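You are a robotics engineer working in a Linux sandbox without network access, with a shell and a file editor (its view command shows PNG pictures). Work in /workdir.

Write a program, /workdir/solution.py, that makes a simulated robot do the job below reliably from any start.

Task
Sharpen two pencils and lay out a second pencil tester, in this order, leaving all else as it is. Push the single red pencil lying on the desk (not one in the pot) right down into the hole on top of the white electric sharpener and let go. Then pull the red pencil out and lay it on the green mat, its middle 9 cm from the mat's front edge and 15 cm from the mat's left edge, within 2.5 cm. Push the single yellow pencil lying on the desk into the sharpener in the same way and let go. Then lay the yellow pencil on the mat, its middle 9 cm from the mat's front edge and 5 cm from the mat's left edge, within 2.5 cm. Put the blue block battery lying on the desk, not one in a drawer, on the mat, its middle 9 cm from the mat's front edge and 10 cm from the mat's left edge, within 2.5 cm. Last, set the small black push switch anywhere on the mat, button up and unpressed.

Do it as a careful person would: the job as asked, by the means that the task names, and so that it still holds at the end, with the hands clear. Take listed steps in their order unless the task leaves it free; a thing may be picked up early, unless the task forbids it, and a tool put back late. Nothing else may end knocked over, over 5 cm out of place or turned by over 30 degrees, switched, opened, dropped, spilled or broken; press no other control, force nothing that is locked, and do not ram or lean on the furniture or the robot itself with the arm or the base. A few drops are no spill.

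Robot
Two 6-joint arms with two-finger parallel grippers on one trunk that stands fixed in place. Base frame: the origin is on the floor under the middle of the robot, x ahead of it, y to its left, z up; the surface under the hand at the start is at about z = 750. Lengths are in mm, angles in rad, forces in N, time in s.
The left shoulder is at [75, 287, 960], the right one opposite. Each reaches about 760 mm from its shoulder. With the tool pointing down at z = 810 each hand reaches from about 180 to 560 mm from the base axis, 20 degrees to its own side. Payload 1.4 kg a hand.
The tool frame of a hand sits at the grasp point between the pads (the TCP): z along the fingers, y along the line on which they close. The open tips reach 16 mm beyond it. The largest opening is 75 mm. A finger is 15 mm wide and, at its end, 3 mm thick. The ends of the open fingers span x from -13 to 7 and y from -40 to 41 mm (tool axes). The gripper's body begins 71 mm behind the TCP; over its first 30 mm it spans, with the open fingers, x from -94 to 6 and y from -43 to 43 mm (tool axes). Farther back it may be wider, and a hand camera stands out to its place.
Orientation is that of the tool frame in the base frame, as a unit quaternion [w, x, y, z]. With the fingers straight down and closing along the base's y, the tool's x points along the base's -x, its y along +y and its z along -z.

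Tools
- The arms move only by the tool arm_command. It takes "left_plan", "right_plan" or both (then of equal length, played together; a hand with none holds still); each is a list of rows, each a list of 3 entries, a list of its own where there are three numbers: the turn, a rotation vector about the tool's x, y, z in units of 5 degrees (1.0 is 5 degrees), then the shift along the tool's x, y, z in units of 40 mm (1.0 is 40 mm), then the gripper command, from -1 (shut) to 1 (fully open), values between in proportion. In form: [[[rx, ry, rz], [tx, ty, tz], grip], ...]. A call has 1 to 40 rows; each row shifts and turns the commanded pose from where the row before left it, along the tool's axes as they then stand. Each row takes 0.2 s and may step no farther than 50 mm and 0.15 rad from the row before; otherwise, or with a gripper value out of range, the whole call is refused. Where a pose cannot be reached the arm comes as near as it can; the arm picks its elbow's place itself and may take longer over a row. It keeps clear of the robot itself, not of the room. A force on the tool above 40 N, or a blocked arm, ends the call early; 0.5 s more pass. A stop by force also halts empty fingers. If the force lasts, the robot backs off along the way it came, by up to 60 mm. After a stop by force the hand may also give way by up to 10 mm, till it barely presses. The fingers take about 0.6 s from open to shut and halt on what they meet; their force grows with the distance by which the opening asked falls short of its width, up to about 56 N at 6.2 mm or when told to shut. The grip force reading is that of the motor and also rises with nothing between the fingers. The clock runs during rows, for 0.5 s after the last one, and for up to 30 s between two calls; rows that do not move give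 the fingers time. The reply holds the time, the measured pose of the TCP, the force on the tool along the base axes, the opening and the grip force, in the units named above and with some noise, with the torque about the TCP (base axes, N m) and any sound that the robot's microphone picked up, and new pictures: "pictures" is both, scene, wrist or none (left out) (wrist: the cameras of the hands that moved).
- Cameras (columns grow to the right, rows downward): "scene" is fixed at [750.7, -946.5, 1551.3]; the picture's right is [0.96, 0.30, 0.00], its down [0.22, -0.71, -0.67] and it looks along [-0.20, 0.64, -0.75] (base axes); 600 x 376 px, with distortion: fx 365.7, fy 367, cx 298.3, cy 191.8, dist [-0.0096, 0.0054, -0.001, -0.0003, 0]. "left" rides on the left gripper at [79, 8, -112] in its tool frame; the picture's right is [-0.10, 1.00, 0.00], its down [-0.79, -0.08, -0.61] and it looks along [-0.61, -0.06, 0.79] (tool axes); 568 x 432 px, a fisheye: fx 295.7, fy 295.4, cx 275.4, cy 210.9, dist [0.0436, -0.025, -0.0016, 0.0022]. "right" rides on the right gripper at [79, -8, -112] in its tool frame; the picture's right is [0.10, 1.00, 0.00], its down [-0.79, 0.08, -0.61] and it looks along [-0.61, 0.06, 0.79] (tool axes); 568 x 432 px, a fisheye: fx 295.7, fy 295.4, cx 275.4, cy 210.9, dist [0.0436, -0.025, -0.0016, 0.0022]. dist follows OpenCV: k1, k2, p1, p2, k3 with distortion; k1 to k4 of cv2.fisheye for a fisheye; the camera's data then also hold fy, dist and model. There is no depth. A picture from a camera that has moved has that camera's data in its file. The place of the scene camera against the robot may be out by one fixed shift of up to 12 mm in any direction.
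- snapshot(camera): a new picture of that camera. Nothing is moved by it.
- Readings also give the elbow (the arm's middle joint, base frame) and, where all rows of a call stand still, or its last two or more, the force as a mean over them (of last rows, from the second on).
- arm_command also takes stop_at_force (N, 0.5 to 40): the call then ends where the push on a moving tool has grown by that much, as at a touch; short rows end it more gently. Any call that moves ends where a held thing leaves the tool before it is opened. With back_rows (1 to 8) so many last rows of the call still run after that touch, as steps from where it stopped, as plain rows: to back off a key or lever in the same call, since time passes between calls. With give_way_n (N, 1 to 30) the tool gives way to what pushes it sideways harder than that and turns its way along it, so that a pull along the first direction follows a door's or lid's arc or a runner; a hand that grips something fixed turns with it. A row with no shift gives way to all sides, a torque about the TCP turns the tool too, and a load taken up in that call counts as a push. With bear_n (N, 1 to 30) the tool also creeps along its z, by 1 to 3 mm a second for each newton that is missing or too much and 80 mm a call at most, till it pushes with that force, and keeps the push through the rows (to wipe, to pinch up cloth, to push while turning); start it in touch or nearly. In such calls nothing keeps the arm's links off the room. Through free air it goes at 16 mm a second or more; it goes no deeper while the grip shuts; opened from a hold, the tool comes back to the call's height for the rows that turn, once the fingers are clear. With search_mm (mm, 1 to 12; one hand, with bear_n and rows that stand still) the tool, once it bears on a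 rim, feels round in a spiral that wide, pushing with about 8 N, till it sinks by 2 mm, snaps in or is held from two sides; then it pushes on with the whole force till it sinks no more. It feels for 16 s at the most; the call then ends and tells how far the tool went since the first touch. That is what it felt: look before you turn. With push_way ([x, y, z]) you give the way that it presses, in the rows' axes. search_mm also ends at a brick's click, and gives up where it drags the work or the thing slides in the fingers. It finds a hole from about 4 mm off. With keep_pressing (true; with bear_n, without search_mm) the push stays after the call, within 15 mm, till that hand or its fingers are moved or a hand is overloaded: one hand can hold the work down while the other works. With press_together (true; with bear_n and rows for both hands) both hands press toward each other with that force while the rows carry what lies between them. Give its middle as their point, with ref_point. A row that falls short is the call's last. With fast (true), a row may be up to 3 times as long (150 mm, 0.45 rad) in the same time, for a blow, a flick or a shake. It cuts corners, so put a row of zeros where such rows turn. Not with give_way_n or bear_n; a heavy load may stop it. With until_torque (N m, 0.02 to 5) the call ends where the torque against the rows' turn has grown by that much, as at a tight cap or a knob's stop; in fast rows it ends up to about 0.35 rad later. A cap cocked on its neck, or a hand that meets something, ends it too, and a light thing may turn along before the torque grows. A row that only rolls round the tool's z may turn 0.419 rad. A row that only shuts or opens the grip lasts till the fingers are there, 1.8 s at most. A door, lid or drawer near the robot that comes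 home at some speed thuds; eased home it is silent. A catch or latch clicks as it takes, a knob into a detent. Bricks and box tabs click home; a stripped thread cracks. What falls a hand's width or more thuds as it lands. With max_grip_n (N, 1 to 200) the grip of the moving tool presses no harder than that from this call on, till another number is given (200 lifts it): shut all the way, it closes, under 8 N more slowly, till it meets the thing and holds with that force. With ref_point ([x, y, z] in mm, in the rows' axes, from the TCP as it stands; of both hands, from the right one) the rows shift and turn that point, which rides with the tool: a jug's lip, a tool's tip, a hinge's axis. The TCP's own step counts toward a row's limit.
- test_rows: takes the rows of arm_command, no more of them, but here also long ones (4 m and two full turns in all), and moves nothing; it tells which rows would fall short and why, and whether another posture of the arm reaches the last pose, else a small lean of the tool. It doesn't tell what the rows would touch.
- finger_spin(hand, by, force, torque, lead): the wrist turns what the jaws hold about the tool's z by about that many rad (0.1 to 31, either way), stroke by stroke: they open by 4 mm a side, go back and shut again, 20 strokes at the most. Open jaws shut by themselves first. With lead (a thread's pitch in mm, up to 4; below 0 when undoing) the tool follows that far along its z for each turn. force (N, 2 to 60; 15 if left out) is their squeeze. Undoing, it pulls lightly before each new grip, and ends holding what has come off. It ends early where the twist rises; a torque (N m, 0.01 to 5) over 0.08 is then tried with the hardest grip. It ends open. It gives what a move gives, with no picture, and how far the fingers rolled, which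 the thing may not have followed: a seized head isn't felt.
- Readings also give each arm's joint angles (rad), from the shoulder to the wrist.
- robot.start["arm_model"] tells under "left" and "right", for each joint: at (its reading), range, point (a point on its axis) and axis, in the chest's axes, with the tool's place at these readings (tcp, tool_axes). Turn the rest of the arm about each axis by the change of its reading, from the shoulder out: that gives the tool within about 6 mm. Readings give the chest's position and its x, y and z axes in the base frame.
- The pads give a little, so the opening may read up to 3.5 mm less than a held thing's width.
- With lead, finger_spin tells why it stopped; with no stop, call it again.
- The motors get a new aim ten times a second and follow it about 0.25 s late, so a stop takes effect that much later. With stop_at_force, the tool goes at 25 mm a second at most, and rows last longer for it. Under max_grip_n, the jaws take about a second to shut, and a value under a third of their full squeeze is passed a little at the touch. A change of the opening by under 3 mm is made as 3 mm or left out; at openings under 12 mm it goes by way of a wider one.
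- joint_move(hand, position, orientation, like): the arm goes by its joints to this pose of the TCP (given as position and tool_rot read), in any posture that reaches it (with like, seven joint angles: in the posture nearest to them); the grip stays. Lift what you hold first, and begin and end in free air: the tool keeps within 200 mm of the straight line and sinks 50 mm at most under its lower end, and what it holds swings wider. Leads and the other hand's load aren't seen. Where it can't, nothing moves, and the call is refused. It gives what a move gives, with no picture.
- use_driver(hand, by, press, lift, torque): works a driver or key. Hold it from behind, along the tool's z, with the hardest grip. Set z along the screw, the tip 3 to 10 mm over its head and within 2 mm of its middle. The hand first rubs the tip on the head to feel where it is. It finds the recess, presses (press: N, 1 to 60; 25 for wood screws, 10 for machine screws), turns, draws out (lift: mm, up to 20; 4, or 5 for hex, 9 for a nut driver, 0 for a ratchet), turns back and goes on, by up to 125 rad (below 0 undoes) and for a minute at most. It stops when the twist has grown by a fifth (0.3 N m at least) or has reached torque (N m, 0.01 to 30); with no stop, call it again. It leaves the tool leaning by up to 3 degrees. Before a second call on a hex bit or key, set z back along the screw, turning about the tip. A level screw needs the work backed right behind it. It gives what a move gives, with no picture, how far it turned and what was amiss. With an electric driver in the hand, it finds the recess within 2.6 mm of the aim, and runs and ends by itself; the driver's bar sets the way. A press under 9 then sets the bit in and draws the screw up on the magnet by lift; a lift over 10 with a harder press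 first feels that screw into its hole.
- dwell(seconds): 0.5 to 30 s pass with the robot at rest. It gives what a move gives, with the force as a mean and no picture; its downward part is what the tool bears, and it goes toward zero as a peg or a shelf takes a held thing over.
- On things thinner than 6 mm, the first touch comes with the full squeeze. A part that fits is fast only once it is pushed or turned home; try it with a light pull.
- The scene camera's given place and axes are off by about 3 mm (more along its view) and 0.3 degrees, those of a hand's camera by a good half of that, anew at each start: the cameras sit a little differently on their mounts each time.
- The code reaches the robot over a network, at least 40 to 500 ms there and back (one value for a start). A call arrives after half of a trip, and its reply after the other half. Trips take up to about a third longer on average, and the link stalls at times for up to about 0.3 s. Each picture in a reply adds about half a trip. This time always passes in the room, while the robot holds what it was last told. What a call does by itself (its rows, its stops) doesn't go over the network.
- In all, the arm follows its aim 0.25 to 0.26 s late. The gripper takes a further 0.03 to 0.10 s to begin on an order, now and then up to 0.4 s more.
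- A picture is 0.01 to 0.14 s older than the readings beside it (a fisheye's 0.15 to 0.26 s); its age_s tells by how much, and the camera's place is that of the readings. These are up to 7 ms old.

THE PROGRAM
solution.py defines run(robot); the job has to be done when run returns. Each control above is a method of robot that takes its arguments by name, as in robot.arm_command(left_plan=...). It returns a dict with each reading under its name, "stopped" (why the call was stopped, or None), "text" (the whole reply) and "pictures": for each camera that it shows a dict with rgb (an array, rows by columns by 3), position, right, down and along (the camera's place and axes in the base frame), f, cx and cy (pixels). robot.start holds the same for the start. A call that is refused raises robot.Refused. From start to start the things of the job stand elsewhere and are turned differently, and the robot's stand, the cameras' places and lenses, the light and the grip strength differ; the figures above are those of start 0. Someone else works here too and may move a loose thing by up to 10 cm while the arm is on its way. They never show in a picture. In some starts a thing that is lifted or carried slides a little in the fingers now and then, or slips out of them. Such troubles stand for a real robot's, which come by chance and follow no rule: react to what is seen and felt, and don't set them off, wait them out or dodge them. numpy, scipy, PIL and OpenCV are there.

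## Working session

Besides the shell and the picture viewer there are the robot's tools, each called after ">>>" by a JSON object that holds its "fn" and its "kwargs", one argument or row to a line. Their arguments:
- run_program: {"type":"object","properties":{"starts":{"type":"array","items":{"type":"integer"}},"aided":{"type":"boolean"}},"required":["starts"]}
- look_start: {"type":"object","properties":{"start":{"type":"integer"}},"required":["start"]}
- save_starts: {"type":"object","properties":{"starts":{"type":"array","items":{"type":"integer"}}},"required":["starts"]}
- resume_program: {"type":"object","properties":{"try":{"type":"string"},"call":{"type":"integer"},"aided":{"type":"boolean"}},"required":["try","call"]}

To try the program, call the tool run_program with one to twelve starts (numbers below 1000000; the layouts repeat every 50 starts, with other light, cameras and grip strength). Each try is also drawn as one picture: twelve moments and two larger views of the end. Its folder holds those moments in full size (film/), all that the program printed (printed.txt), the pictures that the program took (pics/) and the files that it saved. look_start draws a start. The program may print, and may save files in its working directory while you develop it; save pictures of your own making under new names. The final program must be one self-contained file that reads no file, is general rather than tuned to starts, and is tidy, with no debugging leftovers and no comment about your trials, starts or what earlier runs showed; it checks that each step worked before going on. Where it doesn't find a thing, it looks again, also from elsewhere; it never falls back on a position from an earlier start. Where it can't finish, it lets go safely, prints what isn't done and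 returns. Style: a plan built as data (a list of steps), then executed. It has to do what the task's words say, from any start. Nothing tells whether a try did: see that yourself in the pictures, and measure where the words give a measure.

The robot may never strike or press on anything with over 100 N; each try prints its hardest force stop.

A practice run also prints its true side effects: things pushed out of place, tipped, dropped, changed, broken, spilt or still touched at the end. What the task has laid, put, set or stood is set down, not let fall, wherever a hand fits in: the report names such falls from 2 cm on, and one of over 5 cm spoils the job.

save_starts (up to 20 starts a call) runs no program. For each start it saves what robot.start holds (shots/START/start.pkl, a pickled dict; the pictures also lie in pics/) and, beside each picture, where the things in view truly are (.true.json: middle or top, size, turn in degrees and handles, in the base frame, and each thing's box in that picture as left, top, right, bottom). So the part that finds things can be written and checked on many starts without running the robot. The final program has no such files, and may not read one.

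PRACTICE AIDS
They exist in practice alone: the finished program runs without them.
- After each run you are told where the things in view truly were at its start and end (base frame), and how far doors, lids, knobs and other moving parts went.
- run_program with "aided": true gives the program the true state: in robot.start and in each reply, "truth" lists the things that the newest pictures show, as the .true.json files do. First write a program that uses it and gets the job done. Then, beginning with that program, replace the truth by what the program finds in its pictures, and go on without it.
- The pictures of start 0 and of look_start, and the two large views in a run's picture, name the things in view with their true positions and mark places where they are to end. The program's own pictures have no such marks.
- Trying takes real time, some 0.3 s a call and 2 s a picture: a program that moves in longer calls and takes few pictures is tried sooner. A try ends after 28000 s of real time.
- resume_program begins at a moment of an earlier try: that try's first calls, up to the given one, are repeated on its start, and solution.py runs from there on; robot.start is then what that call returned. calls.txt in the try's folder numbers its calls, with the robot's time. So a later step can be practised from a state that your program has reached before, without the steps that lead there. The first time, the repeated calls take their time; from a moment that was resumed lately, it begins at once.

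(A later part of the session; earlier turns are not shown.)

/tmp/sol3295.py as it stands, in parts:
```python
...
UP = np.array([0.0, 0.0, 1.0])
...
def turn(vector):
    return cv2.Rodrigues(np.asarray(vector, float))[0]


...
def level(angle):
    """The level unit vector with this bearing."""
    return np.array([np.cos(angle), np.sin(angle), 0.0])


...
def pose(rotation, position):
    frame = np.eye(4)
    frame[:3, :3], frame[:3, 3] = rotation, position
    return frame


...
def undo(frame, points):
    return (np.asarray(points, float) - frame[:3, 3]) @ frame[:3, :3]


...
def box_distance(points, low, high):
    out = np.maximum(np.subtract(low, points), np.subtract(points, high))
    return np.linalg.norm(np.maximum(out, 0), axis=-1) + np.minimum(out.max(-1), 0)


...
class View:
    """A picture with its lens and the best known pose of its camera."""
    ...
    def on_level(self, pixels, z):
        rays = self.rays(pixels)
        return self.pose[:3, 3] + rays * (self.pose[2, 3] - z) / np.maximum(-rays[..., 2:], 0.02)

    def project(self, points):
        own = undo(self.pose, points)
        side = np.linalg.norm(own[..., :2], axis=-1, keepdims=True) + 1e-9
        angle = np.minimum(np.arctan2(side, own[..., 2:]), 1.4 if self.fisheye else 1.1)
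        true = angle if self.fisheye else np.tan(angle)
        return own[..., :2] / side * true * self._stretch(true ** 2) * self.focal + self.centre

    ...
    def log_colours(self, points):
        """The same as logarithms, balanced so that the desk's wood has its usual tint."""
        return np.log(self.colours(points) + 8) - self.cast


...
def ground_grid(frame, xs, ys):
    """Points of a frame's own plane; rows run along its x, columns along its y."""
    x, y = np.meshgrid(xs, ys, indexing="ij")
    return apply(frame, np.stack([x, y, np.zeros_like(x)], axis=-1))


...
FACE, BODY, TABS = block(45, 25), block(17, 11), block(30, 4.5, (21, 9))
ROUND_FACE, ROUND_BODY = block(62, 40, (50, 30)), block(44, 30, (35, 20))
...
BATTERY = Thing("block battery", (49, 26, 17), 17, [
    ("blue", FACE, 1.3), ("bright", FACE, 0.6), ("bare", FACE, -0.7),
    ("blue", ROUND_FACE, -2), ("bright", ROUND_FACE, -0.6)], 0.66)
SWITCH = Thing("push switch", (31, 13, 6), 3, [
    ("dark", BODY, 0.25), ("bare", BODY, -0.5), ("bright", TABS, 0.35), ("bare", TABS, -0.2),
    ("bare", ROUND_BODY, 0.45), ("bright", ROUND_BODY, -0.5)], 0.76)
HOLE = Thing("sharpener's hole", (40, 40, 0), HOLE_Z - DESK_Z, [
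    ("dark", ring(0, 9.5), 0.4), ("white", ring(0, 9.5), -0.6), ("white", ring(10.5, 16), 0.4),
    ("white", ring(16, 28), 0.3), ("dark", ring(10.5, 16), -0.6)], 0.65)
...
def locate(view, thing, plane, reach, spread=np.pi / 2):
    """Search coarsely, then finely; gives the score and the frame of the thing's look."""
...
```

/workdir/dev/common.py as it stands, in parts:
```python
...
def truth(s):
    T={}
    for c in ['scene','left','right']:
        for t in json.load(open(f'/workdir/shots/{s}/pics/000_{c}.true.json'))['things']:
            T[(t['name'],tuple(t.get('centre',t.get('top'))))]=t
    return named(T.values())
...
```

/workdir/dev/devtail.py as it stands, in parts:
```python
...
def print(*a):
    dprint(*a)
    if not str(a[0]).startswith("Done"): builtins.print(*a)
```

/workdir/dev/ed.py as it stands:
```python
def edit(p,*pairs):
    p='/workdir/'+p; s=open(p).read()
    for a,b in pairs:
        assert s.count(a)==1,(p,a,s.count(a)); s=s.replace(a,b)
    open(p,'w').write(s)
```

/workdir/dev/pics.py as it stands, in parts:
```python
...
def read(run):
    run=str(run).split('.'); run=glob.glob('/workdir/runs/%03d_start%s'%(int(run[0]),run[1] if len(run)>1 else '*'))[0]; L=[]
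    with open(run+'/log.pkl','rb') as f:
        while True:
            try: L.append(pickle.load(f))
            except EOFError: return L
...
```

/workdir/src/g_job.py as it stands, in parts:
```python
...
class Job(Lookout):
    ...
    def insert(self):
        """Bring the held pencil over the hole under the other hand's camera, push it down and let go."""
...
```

```bash
cd /workdir && sed -n 290,560p src/g_job.py
```

```text
                arm.glide(backed(grip.source @ hold, LIFT))
                return False
        arm.settle(backed(tool, height), within=(1.5, 1.5, 3))
        ground = self.room.ground(source[:3, 3])
        if arm.press_down(resting(tool, arm.opening, ground)) > 4.5:
            self.lose(thing, "is in the fingers' way")
        if abs(tool[2, 1]) > 0.1:
            arm.set_opening(thing.width + 4)
            arm.press_down(resting(tool, arm.opening, ground), (3,))
        self.shut(grip)
        arm.glide(backed(tool, LIFT), step=15)
        self.check_hold()
        return True

    def pull_out(self, grip):
        """Take the pencil that stands in the sharpener and draw it out."""
        thing, arm, hold, source = grip
        arm.set_opening(thing.width + 2 * PLAY)
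        self.hand_to(arm, source @ hold, backed(source @ hold, BACK_OFF))
        seen = self.standing_in([self.look(arm)], thing, source)
        if seen is None:
            self.lose(thing, "does not show in the sharpener")
        print("      own view", difference(source, seen)[0].round(1), np.degrees(difference(source, seen)[1]).round(1))  # DEV
        tool = seen @ hold
        arm.settle(backed(tool, BACK_OFF), within=(2, 2, 3))
        arm.glide(tool, step=8)
        arm.settle(tool, within=(1.2, 1.2, 3))
        self.shut(grip)
        tool = shifted(tool, -(HOLE_DEPTH + 4) * unit(seen[:3, 0] - UP))
        arm.glide(tool, step=6)
        arm.glide(raised(tool, LIFT - HOLE_DEPTH - 8), step=12)
        self.check_hold()
        self.room.standing = None
        return True

    def shut(self, grip):
        del self.room.places[grip.thing]
        self.keep(grip)
        grip.arm.set_opening(0)
        print("      shut", grip.arm.width(), self.readings[grip.arm.side + "_finger_force"])  # DEV
        self.check_hold()

    def keep(self, grip):
        self.grip = grip
        points = undo(grip.hold, np.linspace(-grip.thing.tip, grip.thing.tip, 7))
        grip.arm.load = np.c_[points, np.full(7, grip.thing.width / 2 + 2)]

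    def holding(self):
        thing, arm = self.grip[:2]
        return thing.width - 4.5 < arm.width() < thing.width + 5

    def check_hold(self):
        if not self.holding():
            raise Trouble(f"the {self.grip.thing.name} is not in the fingers")

    # -- letting go

    def target_for_load(self, targets):
        """The best of the targets for what the hand holds; if there is none, that is laid on the desk."""
        thing, arm, hold, _ = self.grip
        for places in (targets, self.desk_places(thing)):
            place = best_place(self.room, thing, arm, hold, within_reach(arm, hold, places))[1]
            if place is not None:
                if places is targets:
                    return place
                self.put_down([(0.0, place)])
                break
        raise Trouble(f"the {thing.name} has to be taken anew")

    def release(self, play):
        thing, arm, hold, _ = self.grip
        self.last_seen[thing] = (arm.true_pose() @ np.linalg.inv(hold))[:3, 3]
        self.grip, arm.load = None, ()
        arm.set_opening(max(arm.width(), thing.width) + play)

    def put_down(self, targets):
        """Lower the held thing until it rests, let go, and see where it lies."""
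        thing, arm, hold, _ = self.grip
        place = self.target_for_load(targets)
        tool = resting(place @ hold, thing.width, self.room.ground(place[:3, 3]))
        self.hand_to(arm, tool, backed(tool, LIFT))
        self.look(arm)
        arm.glide(backed(tool, 14), step=15)
        arm.settle(backed(tool, 14), within=(2.5, 2.5, 4))
        self.check_hold()
        if arm.press_down(tool) > 9:
            raise Trouble(f"something is in the way of the {thing.name}")
        self.release(PLAY)
        arm.glide(backed(tool, 20), step=10)
        arm.glide(backed(tool, LIFT))
        arm.set_opening(FULL_OPENING)
        self.room.places[thing] = frame_along(place[:3, 0], UP, place[:3, 3])
        if not self.notice(self.look(arm), thing, place[:3, 3], 40):
            del self.room.places[thing]

    def insert(self):
        """Bring the held pencil over the hole under the other hand's camera, push it down and let go."""
        self.find(HOLE)
        thing, arm, hold, _ = self.grip
        watcher = self.room.other(arm)
        place = self.target_for_load(self.hole_places(thing))
        self.hand_to(arm, place @ hold, raised(place @ hold, LIFT))
        arm.settle(raised(place @ hold, LIFT), within=(4, 4, 4))
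        own, old_hole = self.look(arm), self.room.hole
        views = self.watch_hole(watcher, [bearing(own.pose[:3, 3] - old_hole)])
        self.check_hold()
        held = arm.true_pose() @ np.linalg.inv(hold)
        seen = triangulate(views, thing, held)
        seen = triangulate([own, *views], thing, held) if seen is None else seen
        if seen is None:
            raise Trouble(f"the {thing.name} does not show over the sharpener")
        print("      in hand", difference(held, seen)[0].round(1), np.degrees(difference(held, seen)[1]).round(1))  # DEV
        hold = np.linalg.inv(seen) @ arm.true_pose()
        self.keep(self.grip._replace(hold=hold))
        tool, tip = shifted(place, self.room.hole - old_hole) @ hold, undo(hold, thing.tip)

        arm.settle(raised(tool, HOLE_DEPTH + 8), tip, within=(1, 1, 2.5), tries=8)
        held = arm.true_pose() @ np.linalg.inv(hold)
        seen = triangulate([self.by_the_hole(self.look(watcher))], thing, held, sides=1)
        print("      near", (apply(held, thing.tip) - self.room.hole).round(1), None if seen is None else (apply(seen, thing.tip) - self.room.hole).round(1))  # DEV
        if seen is None or np.linalg.norm((apply(seen, thing.tip) - self.room.hole)[:2]) > 2.5:
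            raise Trouble(f"the {thing.name} is not over the hole")

        self.room.standing = thing
        for depth in (4, 13):
            arm.glide(raised(tool, HOLE_DEPTH - depth), step=4)
            print("      in", depth, (apply(arm.true_pose(), tip) - self.room.hole).round(1), self.readings[arm.side + "_wrist_force"])  # DEV
        if apply(arm.true_pose(), tip)[2] > HOLE_Z - 7:
            raise Trouble(f"the {thing.name} has met the hole's rim")
        arm.glide(raised(tool, 10), step=5)
        arm.press_down(tool, (2, 7, 12, 17))
        self.release(2 * PLAY)
        arm.glide(backed(arm.true_pose(), BACK_OFF), step=10)
        self.readings.update(self.robot.dwell(seconds=3))
        self.notice_standing(thing, [self.look(arm), self.by_the_hole(self.look(watcher))])

    def recover(self):
        """After trouble: forget a load that is gone, and draw the hands out of tight places."""
        if self.working_at:
            self.room.troubled.append(self.working_at)
            self.working_at = None
        if self.grip and not self.holding():
            self.release(PLAY)
        for arm in self.arms:
            tool = arm.true_pose()
            lowest = min(apply(tool, [FINGERTIP, *(ball[:3] for ball in arm.load)]), key=lambda point: point[2])
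            at_hole = self.room.hole is not None and np.linalg.norm((lowest - self.room.hole)[:2]) < 40
            rise = (HOLE_Z + 30 if at_hole else MAT_Z + 50) - lowest[2]
            if len(arm.load) and rise > 0:
                arm.glide(raised(tool, rise), step=8)
            elif not len(arm.load) and arm.opening < FULL_OPENING and (at_hole or rise > 0):
                arm.glide(backed(tool, BACK_OFF if at_hole else rise), step=10)
        if self.grip:
            self.room.standing = None

    def finish(self):
        """Lay down what is still held and take both hands clear."""
        if self.grip:
            self.put_down(self.desk_places(self.grip.thing))
        for arm in self.arms:
            self.park(arm)

    # -- the steps

    def is_right_down(self, thing):
        place = self.find(thing)
        return upright(place) and apply(place, thing.tip)[2] < HOLE_Z - HOLE_DEPTH + 7

    def sharpen(self, thing):
        if not self.grip:
            self.find(HOLE)
            if self.is_right_down(thing):
                return
            self.pick_up(thing, self.hole_places(thing))
        self.insert()
        if not self.is_right_down(thing):
            raise Trouble(f"the {thing.name} is not right down in the sharpener")

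    def lies_at(self, thing, spot):
        x, y, _ = undo(self.room.mat, self.find(thing)[:3, 3])
        if spot is None:
            return box_distance(np.array([x, y]), [0, -MAT_WIDTH], [MAT_DEPTH, 0]) < -thing.length / 2 - 3
        return np.hypot(x - spot[0], y + spot[1]) < NEAR_ENOUGH

    def mat_places(self, thing, spot):
        """Frames in which a thing may be laid, the neatest being the cheapest."""
        if spot is None:
            if not self.grip:
                self.spots = self.free_spots(self.find(thing)[:3, 3])[:24:3]
            points = [(0.1 * rank, x, y) for rank, (x, y) in enumerate(self.spots)]
        else:
            points = [(0.0, spot[0], -spot[1]), (2.0, spot[0] - 8, -spot[1])]
        yaws = np.radians([0, 12, -12, 22, -22] if thing.pencil else [0, 20, -20, 45, -45, 90])
        return [place for (cost, x, y), yaw, flip in itertools.product(points, yaws, (0, np.pi))
                for place in leaning(self.lying_at(thing, x, y, yaw + flip),
                                     cost + (6 if thing.pencil else 1) * abs(yaw), 2 + thing.pencil)]

    def lay(self, thing, spot):
        """Lay a thing so far from the mat's front and left edges, or with no spot anywhere on the mat."""
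        if not self.grip and self.lies_at(thing, spot):
            return
        targets = self.mat_places(thing, spot)
        if not self.grip:
            self.pick_up(thing, targets)
        self.put_down(targets)
        if not self.lies_at(thing, spot):
            raise Trouble(f"the {thing.name} does not lie where it should")

    def check_layout(self):
        """Look at everything that was laid once more, and put right what is not in its place."""
        laid = [arguments for _, action, *arguments in PLAN if action is Job.lay]
        if not self.grip:
            middle = np.mean([self.last_seen[thing] for thing, _ in laid], axis=0)
            for view in itertools.islice(self.views_of(self.nearest_free_arm(middle), middle, 260, 70), 1):
                for thing, _ in laid:
                    if not self.notice(view, thing, self.last_seen[thing], 25):
                        self.room.places.pop(thing, None)
        for thing, spot in sorted(laid, key=lambda entry: not (self.grip and entry[0] is self.grip.thing)):
            self.lay(thing, spot)

    def attempt(self, action, *arguments, times=8):
        """Try a step until it works; False if it never does."""
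        for _ in range(times):
            try:
                action(self, *arguments)
                return True
            except (Trouble, self.robot.Refused, np.linalg.LinAlgError) as trouble:
                print("Trouble:", trouble)
                if self.room and action is not Job.recover:
                    self.attempt(Job.recover, times=2)
        return False


PLAN = [
    ("look over the desk", Job.survey),
    ("push the red pencil into the sharpener", Job.sharpen, RED),
    ("lay the red pencil on the mat", Job.lay, RED, (90, 150)),
    ("push the yellow pencil into the sharpener", Job.sharpen, YELLOW),
    ("lay the yellow pencil on the mat", Job.lay, YELLOW, (90, 50)),
    ("put the battery on the mat", Job.lay, BATTERY, (90, 100)),
    ("set the push switch on the mat", Job.lay, SWITCH, None),
    ("check the layout", Job.check_layout),
]


def run(robot):
    job = Job(robot)
    for number, (words, action, *arguments) in enumerate(PLAN):
        if not job.attempt(action, *arguments):
            print("Not done:", "; ".join(step[0] for step in PLAN[number:]))
            break
        print("Done:", words)
    if job.room and not job.attempt(Job.finish, times=3):
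        print("Not done: take the hands clear")
```

```bash
cd /workdir && cat src/c0_mat.py src/c1_find.py; cat dev/devtail.py dev/summ.py dev/pics.py
```

```text
def ground_grid(frame, xs, ys):
    """Points of a frame's own plane; rows run along its x, columns along its y."""
    x, y = np.meshgrid(xs, ys, indexing="ij")
    return apply(frame, np.stack([x, y, np.zeros_like(x)], axis=-1))


def find_mat(view):
    """The mat's frame: the rectangle that covers the most green and the least wood, or None."""
    cell = 4.0
    span = np.arange(-700, 701, cell)
    hue, sat, val = hsv_of(view.colours(ground_grid(pose(np.eye(3), [550, 0, MAT_Z]), span, span)))
    green = (hue > 95) & (hue < 185) & (sat > 0.4) & (val > 0.14)
    wood = (hue > 12) & (hue < 55) & (sat > 0.15) & (val > 0.17)
    votes = (green - 1.0 * wood - 0.02).astype(np.float32)
    size, middle = (round(MAT_WIDTH / cell), round(MAT_DEPTH / cell)), (len(span) - 1) / 2

    def best_at(angle):
        twist = cv2.getRotationMatrix2D((middle, middle), -np.degrees(angle), 1)
        score = cv2.blur(cv2.warpAffine(votes, twist, votes.shape), size, borderType=cv2.BORDER_CONSTANT)
        row, col = np.unravel_index(score.argmax(), score.shape)
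        return score[row, col], angle, np.array([span[row], span[col], 0]) - [cell / 2, cell / 2, 0]

    angle = max((best_at(a) for a in np.radians(np.arange(-90, 90, 3))), key=lambda b: b[0])[1]
    score, angle, at = max((best_at(angle + a) for a in np.radians(np.arange(-3, 3, 0.25))), key=lambda b: b[0])
    if score < 0.4:
        return None
    centre = turn(UP * angle) @ at + [550, 0, MAT_Z]
    angle += np.pi * (level(angle) @ centre < 0)
    return pose_with(turn(UP * angle), np.array([MAT_DEPTH / 2, -MAT_WIDTH / 2, 0]), centre)


# ---------------------------------------------------------------- finding things

def ramp(values, low, high):
    return np.clip((values - low) / (high - low), 0, 1).astype(np.float32)


def shades(view, points, cell):
    """How much each point of a grid looks like a paint, like bare desk or mat, and so on, from 0 to 1."""
    logs = view.log_colours(points)
    r, g, b = logs.transpose(2, 0, 1)
    light = logs.max(axis=2)
    around = cv2.medianBlur(np.uint8(np.clip(50 * light + 180, 0, 255)), 2 * int(30 / cell) + 1) / 50 - 3.6
    dark, grey = ramp(around - light, 0.2, 0.55), ramp(np.hypot(r - g, g - b), 0.28, 0.16)
    wood = ramp(np.hypot(r - g - WOOD_TINT[0], g - b + WOOD_TINT[2]), 0.3, 0.16) * (1 - grey)
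    green = ramp(g - r, 0.3, 0.5) * ramp(b - g, 0.1, 0.0)
    shown = ramp(light, -0.9, -0.6) * (1 - grey * ramp(light, 0.3, 0.1))
    red = ramp(r - 2 * g + b, 0.1, 0.35) * ramp(r - g, 0.2, 0.35) * ramp(g - b, -0.3, -0.15)
    glare = 0.35 * np.clip(light - around, 0, 0.5)
    yellow = ramp(np.minimum(r, g) - b + glare, 0.47, 0.62) * ramp(r - g, 0.55, 0.4) * ramp(r - g, -0.1, 0.0)
    return {"red": red, "not red": (1 - red) * shown, "yellow": yellow, "not yellow": (1 - yellow) * shown,
            "blue": ramp(b - np.maximum(r, g), 0.12, 0.3), "dark": dark, "white": grey * ramp(light, -0.4, -0.1),
            "bright": grey * ramp(light - around, -0.3, 0.0), "bare": np.maximum(wood, green) * (1 - dark)}


def block(length, width, hollow=(-1, -1)):
    """A rectangle round the origin, less a smaller one, as a test on points."""
    return lambda x, y: ((abs(x) <= length / 2) & (abs(y) <= width / 2)
                         & ((abs(x) > hollow[0] / 2) | (abs(y) > hollow[1] / 2)))


def ring(inner, outer):
    return lambda x, y: (np.hypot(x, y) >= inner) & (np.hypot(x, y) <= outer)


class Thing:
    """A thing's size and its look: shades, where they are to be at a level over its foot, and their weights."""

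    def __init__(self, name, size, level, look, enough, pencil=False):
        self.name, self.level, self.look, self.enough, self.pencil = name, level, look, enough, pencil
        self.length, self.width, self.height = size
        self.tip = np.array([self.length / 2, 0, 0])

    def blunt_half(self):
        """The same pencil, known only by the part that stands out of the sharpener."""
        look = [(shade, lambda x, y, region=region: region(x, y) & (x < 20), weight)
                for shade, region, weight in self.look]
        return Thing(self.name, (self.length, self.width, self.height), self.level, look, self.enough, True)


def pencil(paint, length):
    bar, halo = block(length - CONE, 6), block(length - CONE + 16, 20, (length - CONE, 11))
    look = [(paint, bar, 1), (paint, halo, -1), ("not " + paint, bar, -0.5)]
    return Thing(paint + " pencil", (length, 7, 7), 3.5, look, 0.4, pencil=True)


CONE = 15.0
FACE, BODY, TABS = block(45, 25), block(17, 11), block(30, 4.5, (21, 9))
ROUND_FACE, ROUND_BODY = block(62, 40, (50, 30)), block(44, 30, (35, 20))
RED, YELLOW = pencil("red", 138), pencil("yellow", 150)
BATTERY = Thing("block battery", (49, 26, 17), 17, [
    ("blue", FACE, 1.3), ("bright", FACE, 0.6), ("bare", FACE, -0.7),
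    ("blue", ROUND_FACE, -2), ("bright", ROUND_FACE, -0.6)], 0.66)
SWITCH = Thing("push switch", (31, 13, 6), 3, [
    ("dark", BODY, 0.25), ("bare", BODY, -0.5), ("bright", TABS, 0.35), ("bare", TABS, -0.2),
    ("bare", ROUND_BODY, 0.45), ("bright", ROUND_BODY, -0.5)], 0.76)
HOLE = Thing("sharpener's hole", (40, 40, 0), HOLE_Z - DESK_Z, [
    ("dark", ring(0, 9.5), 0.4), ("white", ring(0, 9.5), -0.6), ("white", ring(10.5, 16), 0.4),
    ("white", ring(16, 28), 0.3), ("dark", ring(10.5, 16), -0.6)], 0.65)


def match(view, thing, plane, reach, cell, angles):
    """The score and frame of the best fit of a thing's look on a plane, within reach of its origin."""
    inner, edge = int(reach / cell), int((thing.length / 2 + 9) / cell)
    span = cell * np.arange(-inner - edge, inner + edge + 1)
    layers = shades(view, ground_grid(plane, span, span), cell)
    layers = {name: cv2.GaussianBlur(layers[name], (0, 0), 1 / cell) for name, _, _ in thing.look}
    x, y = cell * np.mgrid[-edge:edge + 1, -edge:edge + 1]
    best = -np.inf, None
    for angle in angles:
        own = x * np.cos(angle) + y * np.sin(angle), y * np.cos(angle) - x * np.sin(angle)
        score = 0
        for name, region, weight in thing.look:
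            inside = np.float32(region(*own))
            score += weight / inside.sum() * cv2.matchTemplate(layers[name], inside, cv2.TM_CCORR)
        row, col = np.unravel_index(score.argmax(), score.shape)
        if score[row, col] > best[0]:
            best = score[row, col], plane @ pose(turn(UP * angle), [span[row + edge], span[col + edge], 0])
    return best


def locate(view, thing, plane, reach, spread=np.pi / 2):
    """Search coarsely, then finely; gives the score and the frame of the thing's look."""
    step, turns = 8 / thing.length, thing is not HOLE
    count = turns * round(spread / step)
    score, frame = match(view, thing, plane, reach, 2.0, step * np.arange(-count, count + 1))
    if score > thing.enough / 3:
        if np.abs(undo(plane, frame[:3, 3])).max() > reach - 3:
            frame = match(view, thing, frame, 0.7 * thing.length, 2.0, step * np.arange(-turns, turns + 1))[1]
        score, frame = match(view, thing, frame, 5, 0.5, 0.15 * step * np.arange(-5 * turns, 5 * turns + 1))
    return score, frame


def cone_evidence(view, thing, frame):
    """Above zero where the bare cone lies at the paint's +x end, below zero where it lies at the other."""
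    contrast = []
    for way in (1, -1):
        along = way * ((thing.length - CONE) / 2 + np.arange(2, 9, 0.5))
        logs = view.log_colours(ground_grid(frame, along, np.arange(-9, 9.1, 0.5))).mean(axis=0)
        middle, sides = logs[15:22].mean(axis=0), np.array([logs[:7].mean(axis=0), logs[-7:].mean(axis=0)])
        contrast.append(np.clip((middle - sides)[:, [0, 2]].mean(axis=1).min(), 0, 0.3))
    return contrast[0] - contrast[1]


def triangulate(views, thing, expected, sides=2):
    """The frame of a pencil in the air as pictures from so many sides give it, or None."""
    painted = np.outer([-thing.length / 2, thing.length / 2 - CONE], [1, 0, 0])
    for reach, spread in ((36, 0.5), (10, 0.12)):
        ends, axis = apply(expected, painted), expected[:3, 0]
        middle, normals = ends.mean(axis=0), []
        rows = [np.r_[-axis, axis, thing.length - CONE], *(0.02 * np.c_[np.eye(6), ends.ravel()])]
        for view in views:
            eye = view.pose[:3, 3]
            score, seen = locate(view, thing, frame_along(axis, eye - middle, middle), reach, spread)
            print("      sight", round(score, 2), undo(frame_along(axis, eye - middle, middle), seen[:3, 3]).round(1))  # DEV
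            if score > 0.25:
                ray = unit(seen[:3, 3] - eye)
                normal = unit(np.cross(ray, seen[:3, 0]))
                along = 0.15 * np.cross(normal, ray)
                rows += [score * np.r_[normal, 0, 0, 0, normal @ eye], score * np.r_[0, 0, 0, normal, normal @ eye],
                         score * np.r_[along, along, 2 * along @ eye]]
                normals.append(normal)
        if len(normals) < sides or np.linalg.svd(normals)[1][sides - 1] < 0.25:
            return None
        rows = np.array(rows)
        blunt, sharp = np.linalg.lstsq(rows[:, :6], rows[:, 6], rcond=None)[0].reshape(2, 3)
        expected = frame_along(sharp - blunt, expected[:3, 2], (blunt + sharp + CONE * unit(sharp - blunt)) / 2)
    return expected


import pickle, time
np.set_printoptions(suppress=True, linewidth=220)
LOG = []
def log(job, arm, view, fit):
    LOG.append(dict(side=arm.side, q=arm.joints(), fit=fit, pose=view.pose.copy(), mat=job.room.mat, tool=arm.true_pose(), t=job.readings["time"], truth=job.readings.get("truth"),
                    view={k: v for k, v in view.__dict__.items()}))
    with open("log.pkl", "ab") as f: pickle.dump(LOG[-1], f)
import builtins
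def dprint(*a):
    with open("dev.txt", "a") as f: builtins.print(*a, file=f)
def print(*a):
    dprint(*a)
    if not str(a[0]).startswith("Done"): builtins.print(*a)
import sys,glob,re; sys.path.insert(0,'/workdir/dev')
import pics,numpy as np
for d in sorted(glob.glob('/workdir/runs/%03d_*'%int(sys.argv[1]))):
    if len(sys.argv)>2 and d.split('start')[1] not in sys.argv[2:]: continue
    print('==',d.split('/')[-1]); o=[]; lines=open(d+'/dev.txt').read().split('\n'); L=pics.read(sys.argv[1]+'.'+d.split('start')[1]); last=0
    for i,l in enumerate(lines):
        w=l.split()
        if not w: continue
        num=lambda s:[float(x) for x in re.findall(r'-?\d+\.?\d*',s)]
        if w[0]=='look': last=int(w[1])
        if w[0]=='grip': n=num(l[l.index('cost'):]); o.append('%s%+.0f/%+.0f'%(re.search('left|right',l)[0][0],np.sign(n[4]),np.degrees(np.arcsin(n[1]))))
        elif w[0]=='press' and not lines[i+1].split()[:1]==['press']: n=num(l); o.append('p%d(%.0f,%.0f,%.1f;%.0fN)'%(n[0],n[1],n[2],n[3],n[6]))
        elif w[0]=='shut': o.append('w'+w[1])
        elif w[0]=='near': o.append('near'+str(num(l)[3:]))
        elif w[:2]==['in','hand']: o.append('hand'+str([round(x) for x in num(l)]))
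        elif w[:2]==['in','13']: o.append('in%.0f'%num(l)[3])
        elif w[0]=='standing':
            T=L[last]['truth'] or []
            o.append('stand%s true%s'%(num(l)[2:3],[(t['foot_top_z'][0],t['tilt']) for t in T if t['name']=='blunt pencil' and t['centre'][2]>800]))
        elif w[0]=='Trouble:' or w[0]=='heard': o.append('!!'+l.strip()[:90])
        elif w[0]=='Done:':
            if o: print('  ',last,' '.join(o))
            o=[]
    if o: print('  ',last,' '.join(o))
import sys,pickle,cv2,numpy as np,glob
def read(run):
    run=str(run).split('.'); run=glob.glob('/workdir/runs/%03d_start%s'%(int(run[0]),run[1] if len(run)>1 else '*'))[0]; L=[]
    with open(run+'/log.pkl','rb') as f:
        while True:
            try: L.append(pickle.load(f))
            except EOFError: return L
if __name__=='__main__':
    ims=[]
    for a in sys.argv[1:]:
        if a.startswith('r'): L=read(a[1:]); name=a; continue
        i=int(a); im=L[i]['view']['rgb'].copy(); im=cv2.resize(im,(568,432)) if im.shape[0]!=432 else im
        cv2.putText(im,f"{name} {i} {L[i]['side']}",(5,20),0,.7,(255,255,0),2); ims.append(im)
    n=2 if len(ims) in(2,4) else 1 if len(ims)==1 else 3
    while len(ims)%n: ims.append(ims[0]*0)
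    cv2.imwrite('/workdir/dev/m.png',np.vstack([np.hstack(ims[i:i+n]) for i in range(0,len(ims),n)])[:,:,::-1])
```

```bash
cd /workdir && grep -n "Trouble" runs/017_start13/dev.txt; awk '/Done: put the battery/{f=1} f' runs/017_start13/dev.txt | cut -c1-170 | head -90
```

```text
154:Trouble: the push switch is not where it was
164:Trouble: the push switch is not where it was
174:Trouble: the push switch is not where it was
185:Trouble: the push switch is not where it was
Done: put the battery on the mat
      look 34 right 276 [ 0.2  1.5 -0.8] [-0.2  0.   0.2] [0.1 0.2 0.2]
    grip push switch right cost 0.28 z [ 0.14  0.   -0.99] x -1.0 along 0.0 [ 17.  32. 115.  30.  93.  29.]
      look 35 right 280 [0.8 0.2 0.2] [ 0.   0.1 -0.3] [0.3 0.5 0.4]
      notice push switch 0.29 [ -80.9 -190.5    0. ] -4 
      notice push switch 0.46 [  -4.5 -160.     0. ] 82 
Trouble: the push switch is not where it was
      look 36 right 283 [0.6 0.  0.2] [ 0.   0.  -0.2] [0.2 0.4 0.4]
      notice push switch 0.64 [ 129.2 -227.9    3. ] 10 
      look 37 right 285 [ 0.   1.1 -0.2] [-0.1 -0.1  0.1] [0.2 0.3 0.3]
      notice push switch 0.99 [ -79. -192.    0.] -7 
      look 38 right 289 [-1.  -0.4  0.1] [ 0.1 -0.  -0.1] [0.1 0.2 0.2]
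    grip push switch right cost 0.56 z [ 0.28  0.   -0.96] x -1.0 along 0.0 [ 19.  27. 125.  18.  97.  30.]
      look 39 right 295 [ 0.3 -0.2  0.4] [0.1 0.  0.2] [0.3 0.5 0.4]
      notice push switch 0.37 [ -79.9 -191.8    0. ] -6 
      notice push switch 0.46 [  -4.  -159.5    0. ] 80 
Trouble: the push switch is not where it was
      look 40 right 297 [-0.1  0.9 -0.2] [ 0.1 -0.1  0.1] [0.2 0.4 0.4]
      notice push switch 0.64 [ 129.7 -230.2    3. ] 9 
      look 41 right 299 [ 0.2  0.7 -0.4] [-0.1 -0.   0.1] [0.2 0.3 0.3]
      notice push switch 0.99 [ -78.9 -191.5    0. ] -6 
      look 42 right 304 [-0.3 -0.3 -0.2] [ 0.2  0.  -0.1] [0.1 0.2 0.2]
    grip push switch right cost 0.84 z [ 0.41  0.   -0.91] x -0.9 along 0.0 [ 21.  23. 133.   7. 100.  31.]
      look 43 right 310 [ 0.2 -2.2  0.5] [0.2 0.1 0.5] [0.4 0.5 0.5]
      notice push switch 0.35 [ -79.4 -191.     0. ] -7 
      notice push switch 0.52 [  12.9 -227.4    3. ] -21 
Trouble: the push switch is not where it was
      look 44 right 313 [-0.3 -0.4 -0.7] [-0.   0.   0.1] [0.2 0.4 0.3]
      notice push switch 0.58 [132.2 -90.5   3. ] 86 
      look 45 right 316 [ 0.3 -0.4 -0.3] [-0.1 -0.2 -0.1] [0.2 0.3 0.3]
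      notice push switch 0.99 [ -79.9 -190.     0. ] -7 
      look 46 right 320 [-1.3  0.7  0.2] [-0.   0.  -0.2] [0.1 0.2 0.2]
      look 47 right 326 [-0.3  0.6 -0.4] [0.  0.1 0.2] [0.1 0.2 0.2]
    grip push switch right cost 1.08 z [ 0.14  0.   -0.99] x -1.0 along 0.0 [ 18.  32. 116.  30.  93.  29.]
      look 48 right 331 [ 0.6 -0.5 -0.2] [ 0.1 -0.  -0.2] [0.3 0.5 0.4]
      notice push switch 0.34 [ -80.9 -190.5    0. ] -4 
      notice push switch 0.45 [  -4.9 -159.     0. ] 86 
Trouble: the push switch is not where it was
      look 49 right 333 [ 0.4  0.1 -0.4] [ 0.1  0.1 -0.3] [0.2 0.4 0.4]
      notice push switch 0.62 [ 131.5 -227.7    3. ] 10 
      look 50 right 335 [-0.1  0.7  0. ] [-0.1 -0.1  0.1] [0.2 0.3 0.3]
      notice push switch 0.99 [ -79.4 -191.     0. ] -7 
      look 51 right 340 [-0.5 -0.1  0. ] [-0.   0.  -0.3] [0.1 0.2 0.2]
    grip push switch right cost 1.1 z [ 0.  0. -1.] x -1.0 along 0.0 [ 16.  38. 106.  41.  90.  28.]
      look 52 right 346 [-0.   0.5  0.1] [-0.  -0.   0.3] [0.2 0.4 0.4]
      notice push switch 0.68 [ -79.4 -191.5    0. ] -7 
      notice red pencil -0.0 [  10.6 -247.     0.5] -33 0.0
      notice yellow pencil -0.0 [  10.6 -249.     0.5] -34 0.0
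      notice block battery 0.38 [ -25.8 -193.5   14. ] 91 
      look 53 right 349 [0.1 0.4 0.4] [-0.1 -0.1  0.2] [0.2 0.4 0.3]
      notice push switch 0.97 [ -79.4 -191.     0. ] -7 
      press 3 [-0.4 -0.1 -2.3] [1.1, 0.3, 3.6]
      press 6 [-0.3 -0.5 -2.3] [2.7, 0.5, 5.7]
      shut 11.6 52.8
      look 54 right 358 [-0.8  1.1 -0.4] [ 0.  -0.1  0. ] [0.1 0.2 0.2]
      press 3 [-0.8 -1.2 -2.5] [-0.3, -0.8, 1.8]
      press 6 [-0.5 -0.3 -2.5] [-5.2, -2.0, 2.4]
      look 55 right 372 [-0.6 -0.7 -0.6] [ 0.  -0.1 -0.1] [0.2 0.2 0.2]
      notice push switch 0.88 [  40. -200.    3.] 2 
Done: set the push switch on the mat
      look 56 right 376 [ 0.1  0.7 -0. ] [-0.   0.1  0.2] [0.2 0.2 0.2]
      notice red pencil 0.9 [  85.5 -153.1    3.5] -1 0.3
      notice yellow pencil 0.88 [ 84.  -55.7   3.5] -1 0.3
      notice block battery 1.07 [ 92.  -98.5  17. ] 0 
      notice push switch 0.85 [  40.  -200.5    3. ] 2 
Done: check the layout
```

```bash
cd /workdir && python3 dev/pics.py r17.13 35 39 43 52 53 37
```

```text
(no output)
```

View /workdir/dev/m.png

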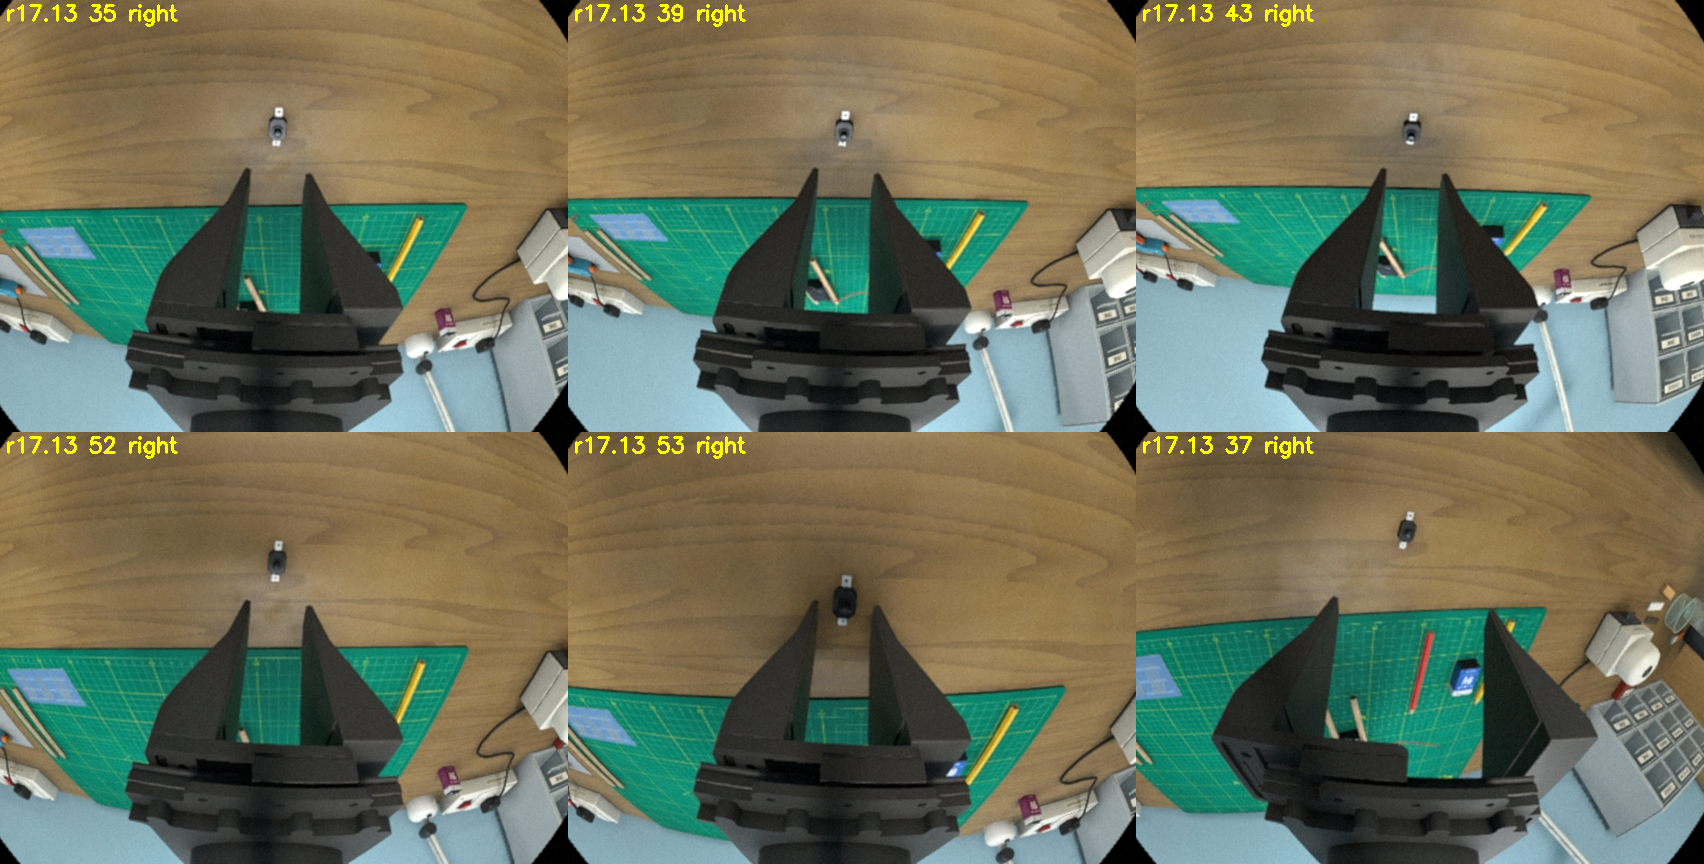

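```bash
cd /workdir && ls dev runs | head -100; cat dev/t6.py; python3 - <<'E'
import sys; sys.path.insert(0,'dev')
import pics
L=pics.read('17.13')
for t in L[35]['truth']: print(t)
E
```

```text
dev:
beam.py
build.py
cal0.pkl
common.py
devtail.py
ed.py
exp1.py
exp2.py
exp3.py
exp4.py
kin.py
lib0.py
m.png
mock.py
mont.py
over.py
pics.py
poses.pkl
reach.py
rect.py
score.py
summ.py
t1.py
t10.py
t11.py
t12.py
t13.py
t14.py
t15.py
t16.py
t17.py
t18.py
t19.py
t2.py
t3.py
t4.py
t5.py
t6.py
t7.py
t8.py
t9.py
tab.py
tri.py
vis0.py

runs:
004_start0
005_start5
006_start0
007_start0
008_start0
009_start0
010_start0
011_start0
012_start1
012_start2
012_start4
012_start9
013_start0
014_start0
015_start0
016_start1
016_start25
016_start4
016_start9
017_start10
017_start13
017_start3
017_start36
017_start5
017_start6
017_start7
017_start8
import sys,time; sys.path.insert(0,'/workdir/dev')
import common,pickle
exec(''.join(open(f'/workdir/src/{n}.py').read() for n in('a_base','b_view','c0_mat','c1_find')))
cv2.setNumThreads(1)
np.set_printoptions(suppress=True,linewidth=200,precision=2)
P=pickle.load(open('/workdir/dev/poses.pkl','rb'))
TH=dict(red=RED,yellow=YELLOW,battery=BATTERY,switch=SWITCH,hole=SHARPENER)
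out={k:[] for k in sys.argv[1:]}
t0=time.time()
for (s,h),p in P.items():
    v=View(common.load(s)['pictures'][h]);v.pose=p;T=common.truth(s)
    a=np.radians(T['mat']['yaw']+90); M=pose(turn(UP*a),np.r_[T['mat']['centre'][:2],750]-225*level(a)+300*level(a+np.pi/2))
    for k in out:
        th=TH[k]
        if k not in T: continue
        t=T[k];c=np.r_[t.get('centre',t.get('top'))[:2],750+th.level]
        sc,fr=locate(v,th,M@pose(np.eye(3),[-80,-30,th.level]),270)
        ev=0
        if th.pencil:
            ev=cone_evidence(v,th,fr)*np.sign(fr[:3,0]@level(np.radians(t['yaw']))); c=c-CONE/2*level(np.radians(t['yaw']))
        tf=pose(turn(UP*np.radians(t.get('yaw',0))),c); e=undo(tf,fr[:3,3]); da=np.degrees(wrap(2*(bearing(fr[:3,0])-np.radians(t.get('yaw',0)+(90 if k=='battery' else 0))))/2)
        px=v.project(c); vis=0<px[0]<568 and 0<px[1]<432
        out[k].append([s,h=='left',sc,e[0],e[1],da,ev,vis,np.linalg.norm(c-p[:3,3])])
for k,r in out.items():
    r=np.array(r,float); ok=np.hypot(r[:,3],r[:,4])<12
    print(k,'found',ok.sum(),'of',len(r),'score/err pct'); print(np.percentile(r[ok][:,2:7],[0,5,25,50,95,100],axis=0))
    print('wrong:'); print(r[~ok][np.argsort(-r[~ok][:,2])][:8])
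    if TH[k].pencil: print('cone',r[ok][np.argsort(r[ok][:,6])][:8])
print(time.time()-t0)
{'name': 'blunt pencil', 'centre': [533.0, -153.0, 756.0], 'size': [138.0, 8.0, 7.0], 'yaw': -1.0, 'tilt': 60, 'foot_top_z': [751.0, 762.0]}
{'name': 'sharpener hole', 'top': [490.0, 170.0, 810.0], 'size': [9.0, 9.0], 'yaw': -90.0}
{'name': 'craft mat', 'centre': [666.0, -300.0, 751.0], 'size': [600.0, 450.0, 3.0], 'yaw': -90.0, 'tilt': 0, 'foot_top_z': [750.0, 753.0]}
{'name': 'blunt pencil', 'centre': [530.0, -56.0, 756.0], 'size': [150.0, 8.0, 7.0], 'yaw': -1.0, 'tilt': 120, 'foot_top_z': [751.0, 762.0]}
{'name': 'block battery', 'centre': [535.0, -97.0, 762.0], 'size': [26.0, 18.0, 49.0], 'yaw': -90.0, 'tilt': 90, 'foot_top_z': [753.0, 770.0]}
{'name': 'push switch', 'centre': [362.0, -191.0, 753.0], 'size': [31.0, 13.0, 6.0], 'yaw': 174.0, 'tilt': 0, 'foot_top_z': [750.0, 756.0]}
{'name': 'push switch button', 'centre': [362.0, -191.0, 759.0], 'handles': [[362.0, -191.0, 762.0]], 'moves': 'slides', 'axis': [0.0, 0.0, -1.0], 'now': -0.0, 'shut_open': [0.0, 2.0]}
{'name': 'glued pencil', 'centre': [627.0, -218.0, 762.0], 'size': [168.0, 8.0, 7.0], 'yaw': 9.0, 'tilt': 90, 'foot_top_z': [758.0, 766.0]}
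{'name': 'glued pencil', 'centre': [631.0, -252.0, 762.0], 'size': [165.0, 8.0, 7.0], 'yaw': 9.0, 'tilt': 90, 'foot_top_z': [758.0, 766.0]}
{'name': 'wire', 'centre': [636.0, -230.0, 772.0], 'corners': [[672.0, -216.0, 768.0], [671.0, -216.0, 771.0], [612.0, -239.0, 771.0], [616.0, -246.0, 771.0]], 'top_z': 773.0}
{'name': 'beech block', 'centre': [403.0, 311.0, 754.0], 'size': [60.0, 18.0, 9.0], 'yaw': -103.0, 'tilt': 0, 'foot_top_z': [750.0, 759.0]}
{'name': 'taped battery', 'centre': [644.0, -232.0, 762.0], 'size': [27.0, 18.0, 49.0], 'yaw': -81.0, 'tilt': 90, 'foot_top_z': [753.0, 771.0]}
{'name': 'tape strip', 'centre': [499.0, -447.0, 754.0], 'corners': [[518.0, -438.0, 758.0], [480.0, -437.0, 754.0], [479.0, -456.0, 754.0], [518.0, -457.0, 758.0]], 'top_z': 758.0, 'own_corners': [[480.0, -437.0, 754.0], [479.0, -456.0, 754.0], [518.0, -457.0, 758.0], [518.0, -438.0, 758.0]], 'lies_open': 1.0}
{'name': 'acrylic bar', 'centre': [437.0, 294.0, 752.0], 'size': [60.0, 16.0, 5.0], 'yaw': -88.0, 'tilt': 0, 'foot_top_z': [750.0, 755.0]}
{'name': 'glass test dish', 'centre': [445.0, 420.0, 765.0], 'size': [84.0, 84.0, 30.0], 'yaw': -90.0, 'tilt': 0, 'foot_top_z': [750.0, 780.0]}
{'name': 'tape strip', 'centre': [501.0, -480.0, 754.0], 'corners': [[520.0, -489.0, 758.0], [520.0, -470.0, 758.0], [481.0, -471.0, 754.0], [481.0, -490.0, 754.0]], 'top_z': 758.0, 'own_corners': [[481.0, -471.0, 754.0], [481.0, -490.0, 754.0], [520.0, -489.0, 758.0], [520.0, -470.0, 758.0]], 'lies_open': 1.0}
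```

```bash
cd /workdir && cat > dev/t20.py <<'E'
# dataset of logged looks with truth
import sys,glob,pickle; sys.path.insert(0,'/workdir/dev')
import pics
exec(''.join(open(f'/workdir/src/{n}.py').read() for n in('a_base','b_view','c0_mat','c1_find')))
cv2.setNumThreads(1)
np.set_printoptions(suppress=True,linewidth=200,precision=2)
def mkview(e):
    v=View.__new__(View); v.__dict__.update(e['view']); v.pose=e['pose']; return v
def entries(runs):
    for d in sorted(glob.glob('/workdir/runs/0*')):
        n=int(d.split('/')[-1][:3])
        if n not in runs: continue
        key='%d.%s'%(n,d.split('start')[1])
        try: L=pics.read(key)
        except Exception: continue
        for i,e in enumerate(L):
            if e.get('truth') and e['fit']: yield key,i,e
if __name__=='__main__':
    L=pics.read('17.13')
    for i in (35,39,43,52,53,37):
        v=mkview(L[i]); fr=pose(turn(UP*np.radians(-6)),[362,-191,753])
        span=np.arange(-40,41,1.0); g=ground_grid(fr,span,span); logs=v.log_colours(g); x,y=np.meshgrid(span,span,indexing='ij')
        for nm,reg in(('body',BODY),('tabs',TABS),('round',ROUND_BODY)):
            r,gg,b=np.median(logs[reg(x,y)],axis=0); print(i,nm,np.array([r-gg,gg-b,max(r,gg,b)]),end=' | ')
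        print()
E
python3 dev/t20.py
```

```text
35 body [0.13 0.2  0.21] | 35 tabs [0.12 0.19 0.22] | 35 round [0.12 0.14 0.2 ] | 
39 body [0.13 0.22 0.23] | 39 tabs [0.12 0.18 0.21] | 39 round [0.13 0.19 0.22] | 
43 body [0.12 0.19 0.08] | 43 tabs [0.11 0.2  0.09] | 43 round [0.12 0.18 0.12] | 
52 body [0.17 0.27 0.12] | 52 tabs [0.17 0.22 0.16] | 52 round [0.18 0.27 0.17] | 
53 body [ 0.19  0.33 -0.14] | 53 tabs [ 0.18  0.33 -0.17] | 53 round [ 0.17  0.28 -0.03] | 
37 body [0.17 0.31 0.32] | 37 tabs [0.17 0.32 0.3 ] | 37 round [0.18 0.32 0.28] | 
```

```bash
cd /workdir && cat >> dev/t20.py <<'E'
E
python3 - <<'E'
import sys; sys.path.insert(0,'/workdir/dev')
from ed import edit
edit('dev/t20.py',("if __name__=='__main__':","""MATS={}
def true_mat(key):
    if key not in MATS:
        import common
        T=common.truth(int(key.split('.')[1])%50); a=np.radians(T['mat']['yaw']+90)
        MATS[key]=pose(turn(UP*a),np.r_[T['mat']['centre'][:2],753]-225*level(a)+300*level(a+np.pi/2))
    return MATS[key]
def own(key,e,t,z):
    return e['mat']@np.linalg.inv(true_mat(key))@pose(turn(UP*np.radians(t.get('yaw',0))),np.r_[t.get('centre',t.get('top'))[:2],z])
if __name__=='__main__':"""),("fr=pose(turn(UP*np.radians(-6)),[362,-191,753])","fr=own('17.13',L[i],[t for t in L[i]['truth'] if t['name']=='push switch'][0],753)"))
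E
python3 dev/t20.py
```

```text
35 body [-0.01 -0.07 -0.03] | 35 tabs [ 0.   -0.03  0.65] | 35 round [0.12 0.16 0.2 ] | 
39 body [-0.03 -0.04 -0.14] | 39 tabs [-0.   -0.02  0.59] | 39 round [0.13 0.19 0.19] | 
43 body [-0.02 -0.06 -0.47] | 43 tabs [-0.   -0.01  0.54] | 43 round [0.12 0.17 0.04] | 
52 body [-0.02 -0.07 -0.67] | 52 tabs [-0.02 -0.05  0.56] | 52 round [0.16 0.25 0.13] | 
53 body [-0.08 -0.06 -1.28] | 53 tabs [-0.07 -0.06  0.2 ] | 53 round [ 0.17  0.31 -0.23] | 
37 body [-0.02 -0.04 -0.54] | 37 tabs [ 0.   -0.01  0.6 ] | 37 round [0.16 0.29 0.28] | 
```

```bash
cd /workdir && cat > dev/t21.py <<'E'
# true and false scores of the looks in logged pictures:  t21.py THING RUNS... ; caches nothing
import sys; sys.path.insert(0,'/workdir/dev')
from t20 import *
import t20, multiprocessing as mp
name=sys.argv[1]; TH=dict(switch=(SWITCH,'push switch'),battery=(BATTERY,'block battery'),hole=(HOLE,'sharpener hole'))[name]
th=TH[0]; step=int(sys.argv[2])
def one(a):
    key,i,e=a; v=mkview(e); ts=[t for t in e['truth'] if t['name']==TH[1]]; true=np.nan; c=None; d=np.nan; off=np.nan
    if ts and (th is HOLE or ts[0]['foot_top_z'][0]<754.5):
        t=ts[0]; fr=own(key,e,t,750+th.level if th is HOLE else t['foot_top_z'][0]+th.level); c=fr[:3,3]; px=v.project(c); d=np.linalg.norm(c-v.pose[:3,3])
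        if 30<px[0]<538 and 20<px[1]<400 and d<330:
            # hidden by the gripper?
            patch=v.rgb[max(0,int(px[1])-22):int(px[1])+22,int(px[0])-22:int(px[0])+22].max(2)
            if px[1]<165 or (patch<60).mean()<0.25:
                true,f=locate(v,th,fr,8); off=np.linalg.norm(f[:3,3]-c)
    false=(np.nan,None)
    if i%step==0:
        aim=v.on_level(np.array([280.,140]),750+th.level); 
        sc,f=locate(v,th,pose(e['mat'][:3,:3],aim),200)
        m=undo(e['mat'],f[:3,3])
        if (not ts or np.linalg.norm(f[:2,3]-own(key,e,ts[0],750)[:2,3])>(15 if ts and (th is HOLE or ts[0]['foot_top_z'][0]<754.5) else 90)) and box_distance(m,[-340,-600,-200],[240,420,200])<0: false=(sc,m)
    return key,i,true,d,off,false
if __name__=='__main__':
    with mp.Pool(2) as p: R=p.map(one,list(entries([int(x) for x in sys.argv[3:]])),8)
    T=sorted([r for r in R if r[2]==r[2]],key=lambda r:r[2]); print(len(T),'true pct',np.percentile([r[2] for r in T],[0,2,5,10,25,50,90]))
    print(' '.join('%s/%d:%.2f(%.0f)'%(r[0],r[1],r[2],r[3]) for r in T[:24]))
    F=sorted([r for r in R if r[5][0]==r[5][0]],key=lambda r:-r[5][0]); print(len(F),'false pct',np.percentile([r[5][0] for r in F],[100,99,95,90,50]))
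    print(' '.join('%s/%d:%.2f%s'%(r[0],r[1],r[5][0],r[5][1][:2].round()) for r in F[:12]))
E
time python3 dev/t21.py switch 2 12 16 17
```

```text
96 true pct [0.29 0.35 0.43 0.54 0.8  0.92 0.99]
17.13/35:0.29(215) 17.13/48:0.34(215) 17.13/43:0.36(217) 17.13/39:0.37(215) 17.13/49:0.42(240) 17.13/40:0.43(239) 17.13/36:0.44(240) 17.8/39:0.45(216) 17.8/35:0.46(216) 17.10/6:0.52(240) 17.13/44:0.56(239) 17.3/5:0.56(288) 17.10/8:0.56(302) 17.8/36:0.59(242) 17.8/42:0.66(238) 17.13/52:0.67(214) 17.3/9:0.75(131) 17.8/40:0.76(239) 17.13/47:0.77(232) 17.13/42:0.78(236) 17.8/38:0.78(239) 17.13/51:0.78(235) 16.25/41:0.79(220) 17.6/9:0.80(235)
230 false pct [0.71 0.71 0.69 0.68 0.59]
12.2/22:0.71[ 124. -267.] 12.4/50:0.71[ 130. -231.] 12.4/62:0.71[ 129. -233.] 12.4/54:0.71[ 130. -234.] 12.4/58:0.71[ 129. -233.] 12.4/64:0.70[ 131. -232.] 12.4/56:0.70[ 131. -231.] 12.4/60:0.70[ 131. -231.] 12.4/52:0.70[ 132. -232.] 16.4/36:0.70[ 130. -268.] 12.4/74:0.70[ 131. -234.] 12.4/78:0.69[ 133. -233.]
real	0m23.797s
user	0m43.641s
sys	0m1.915s
```

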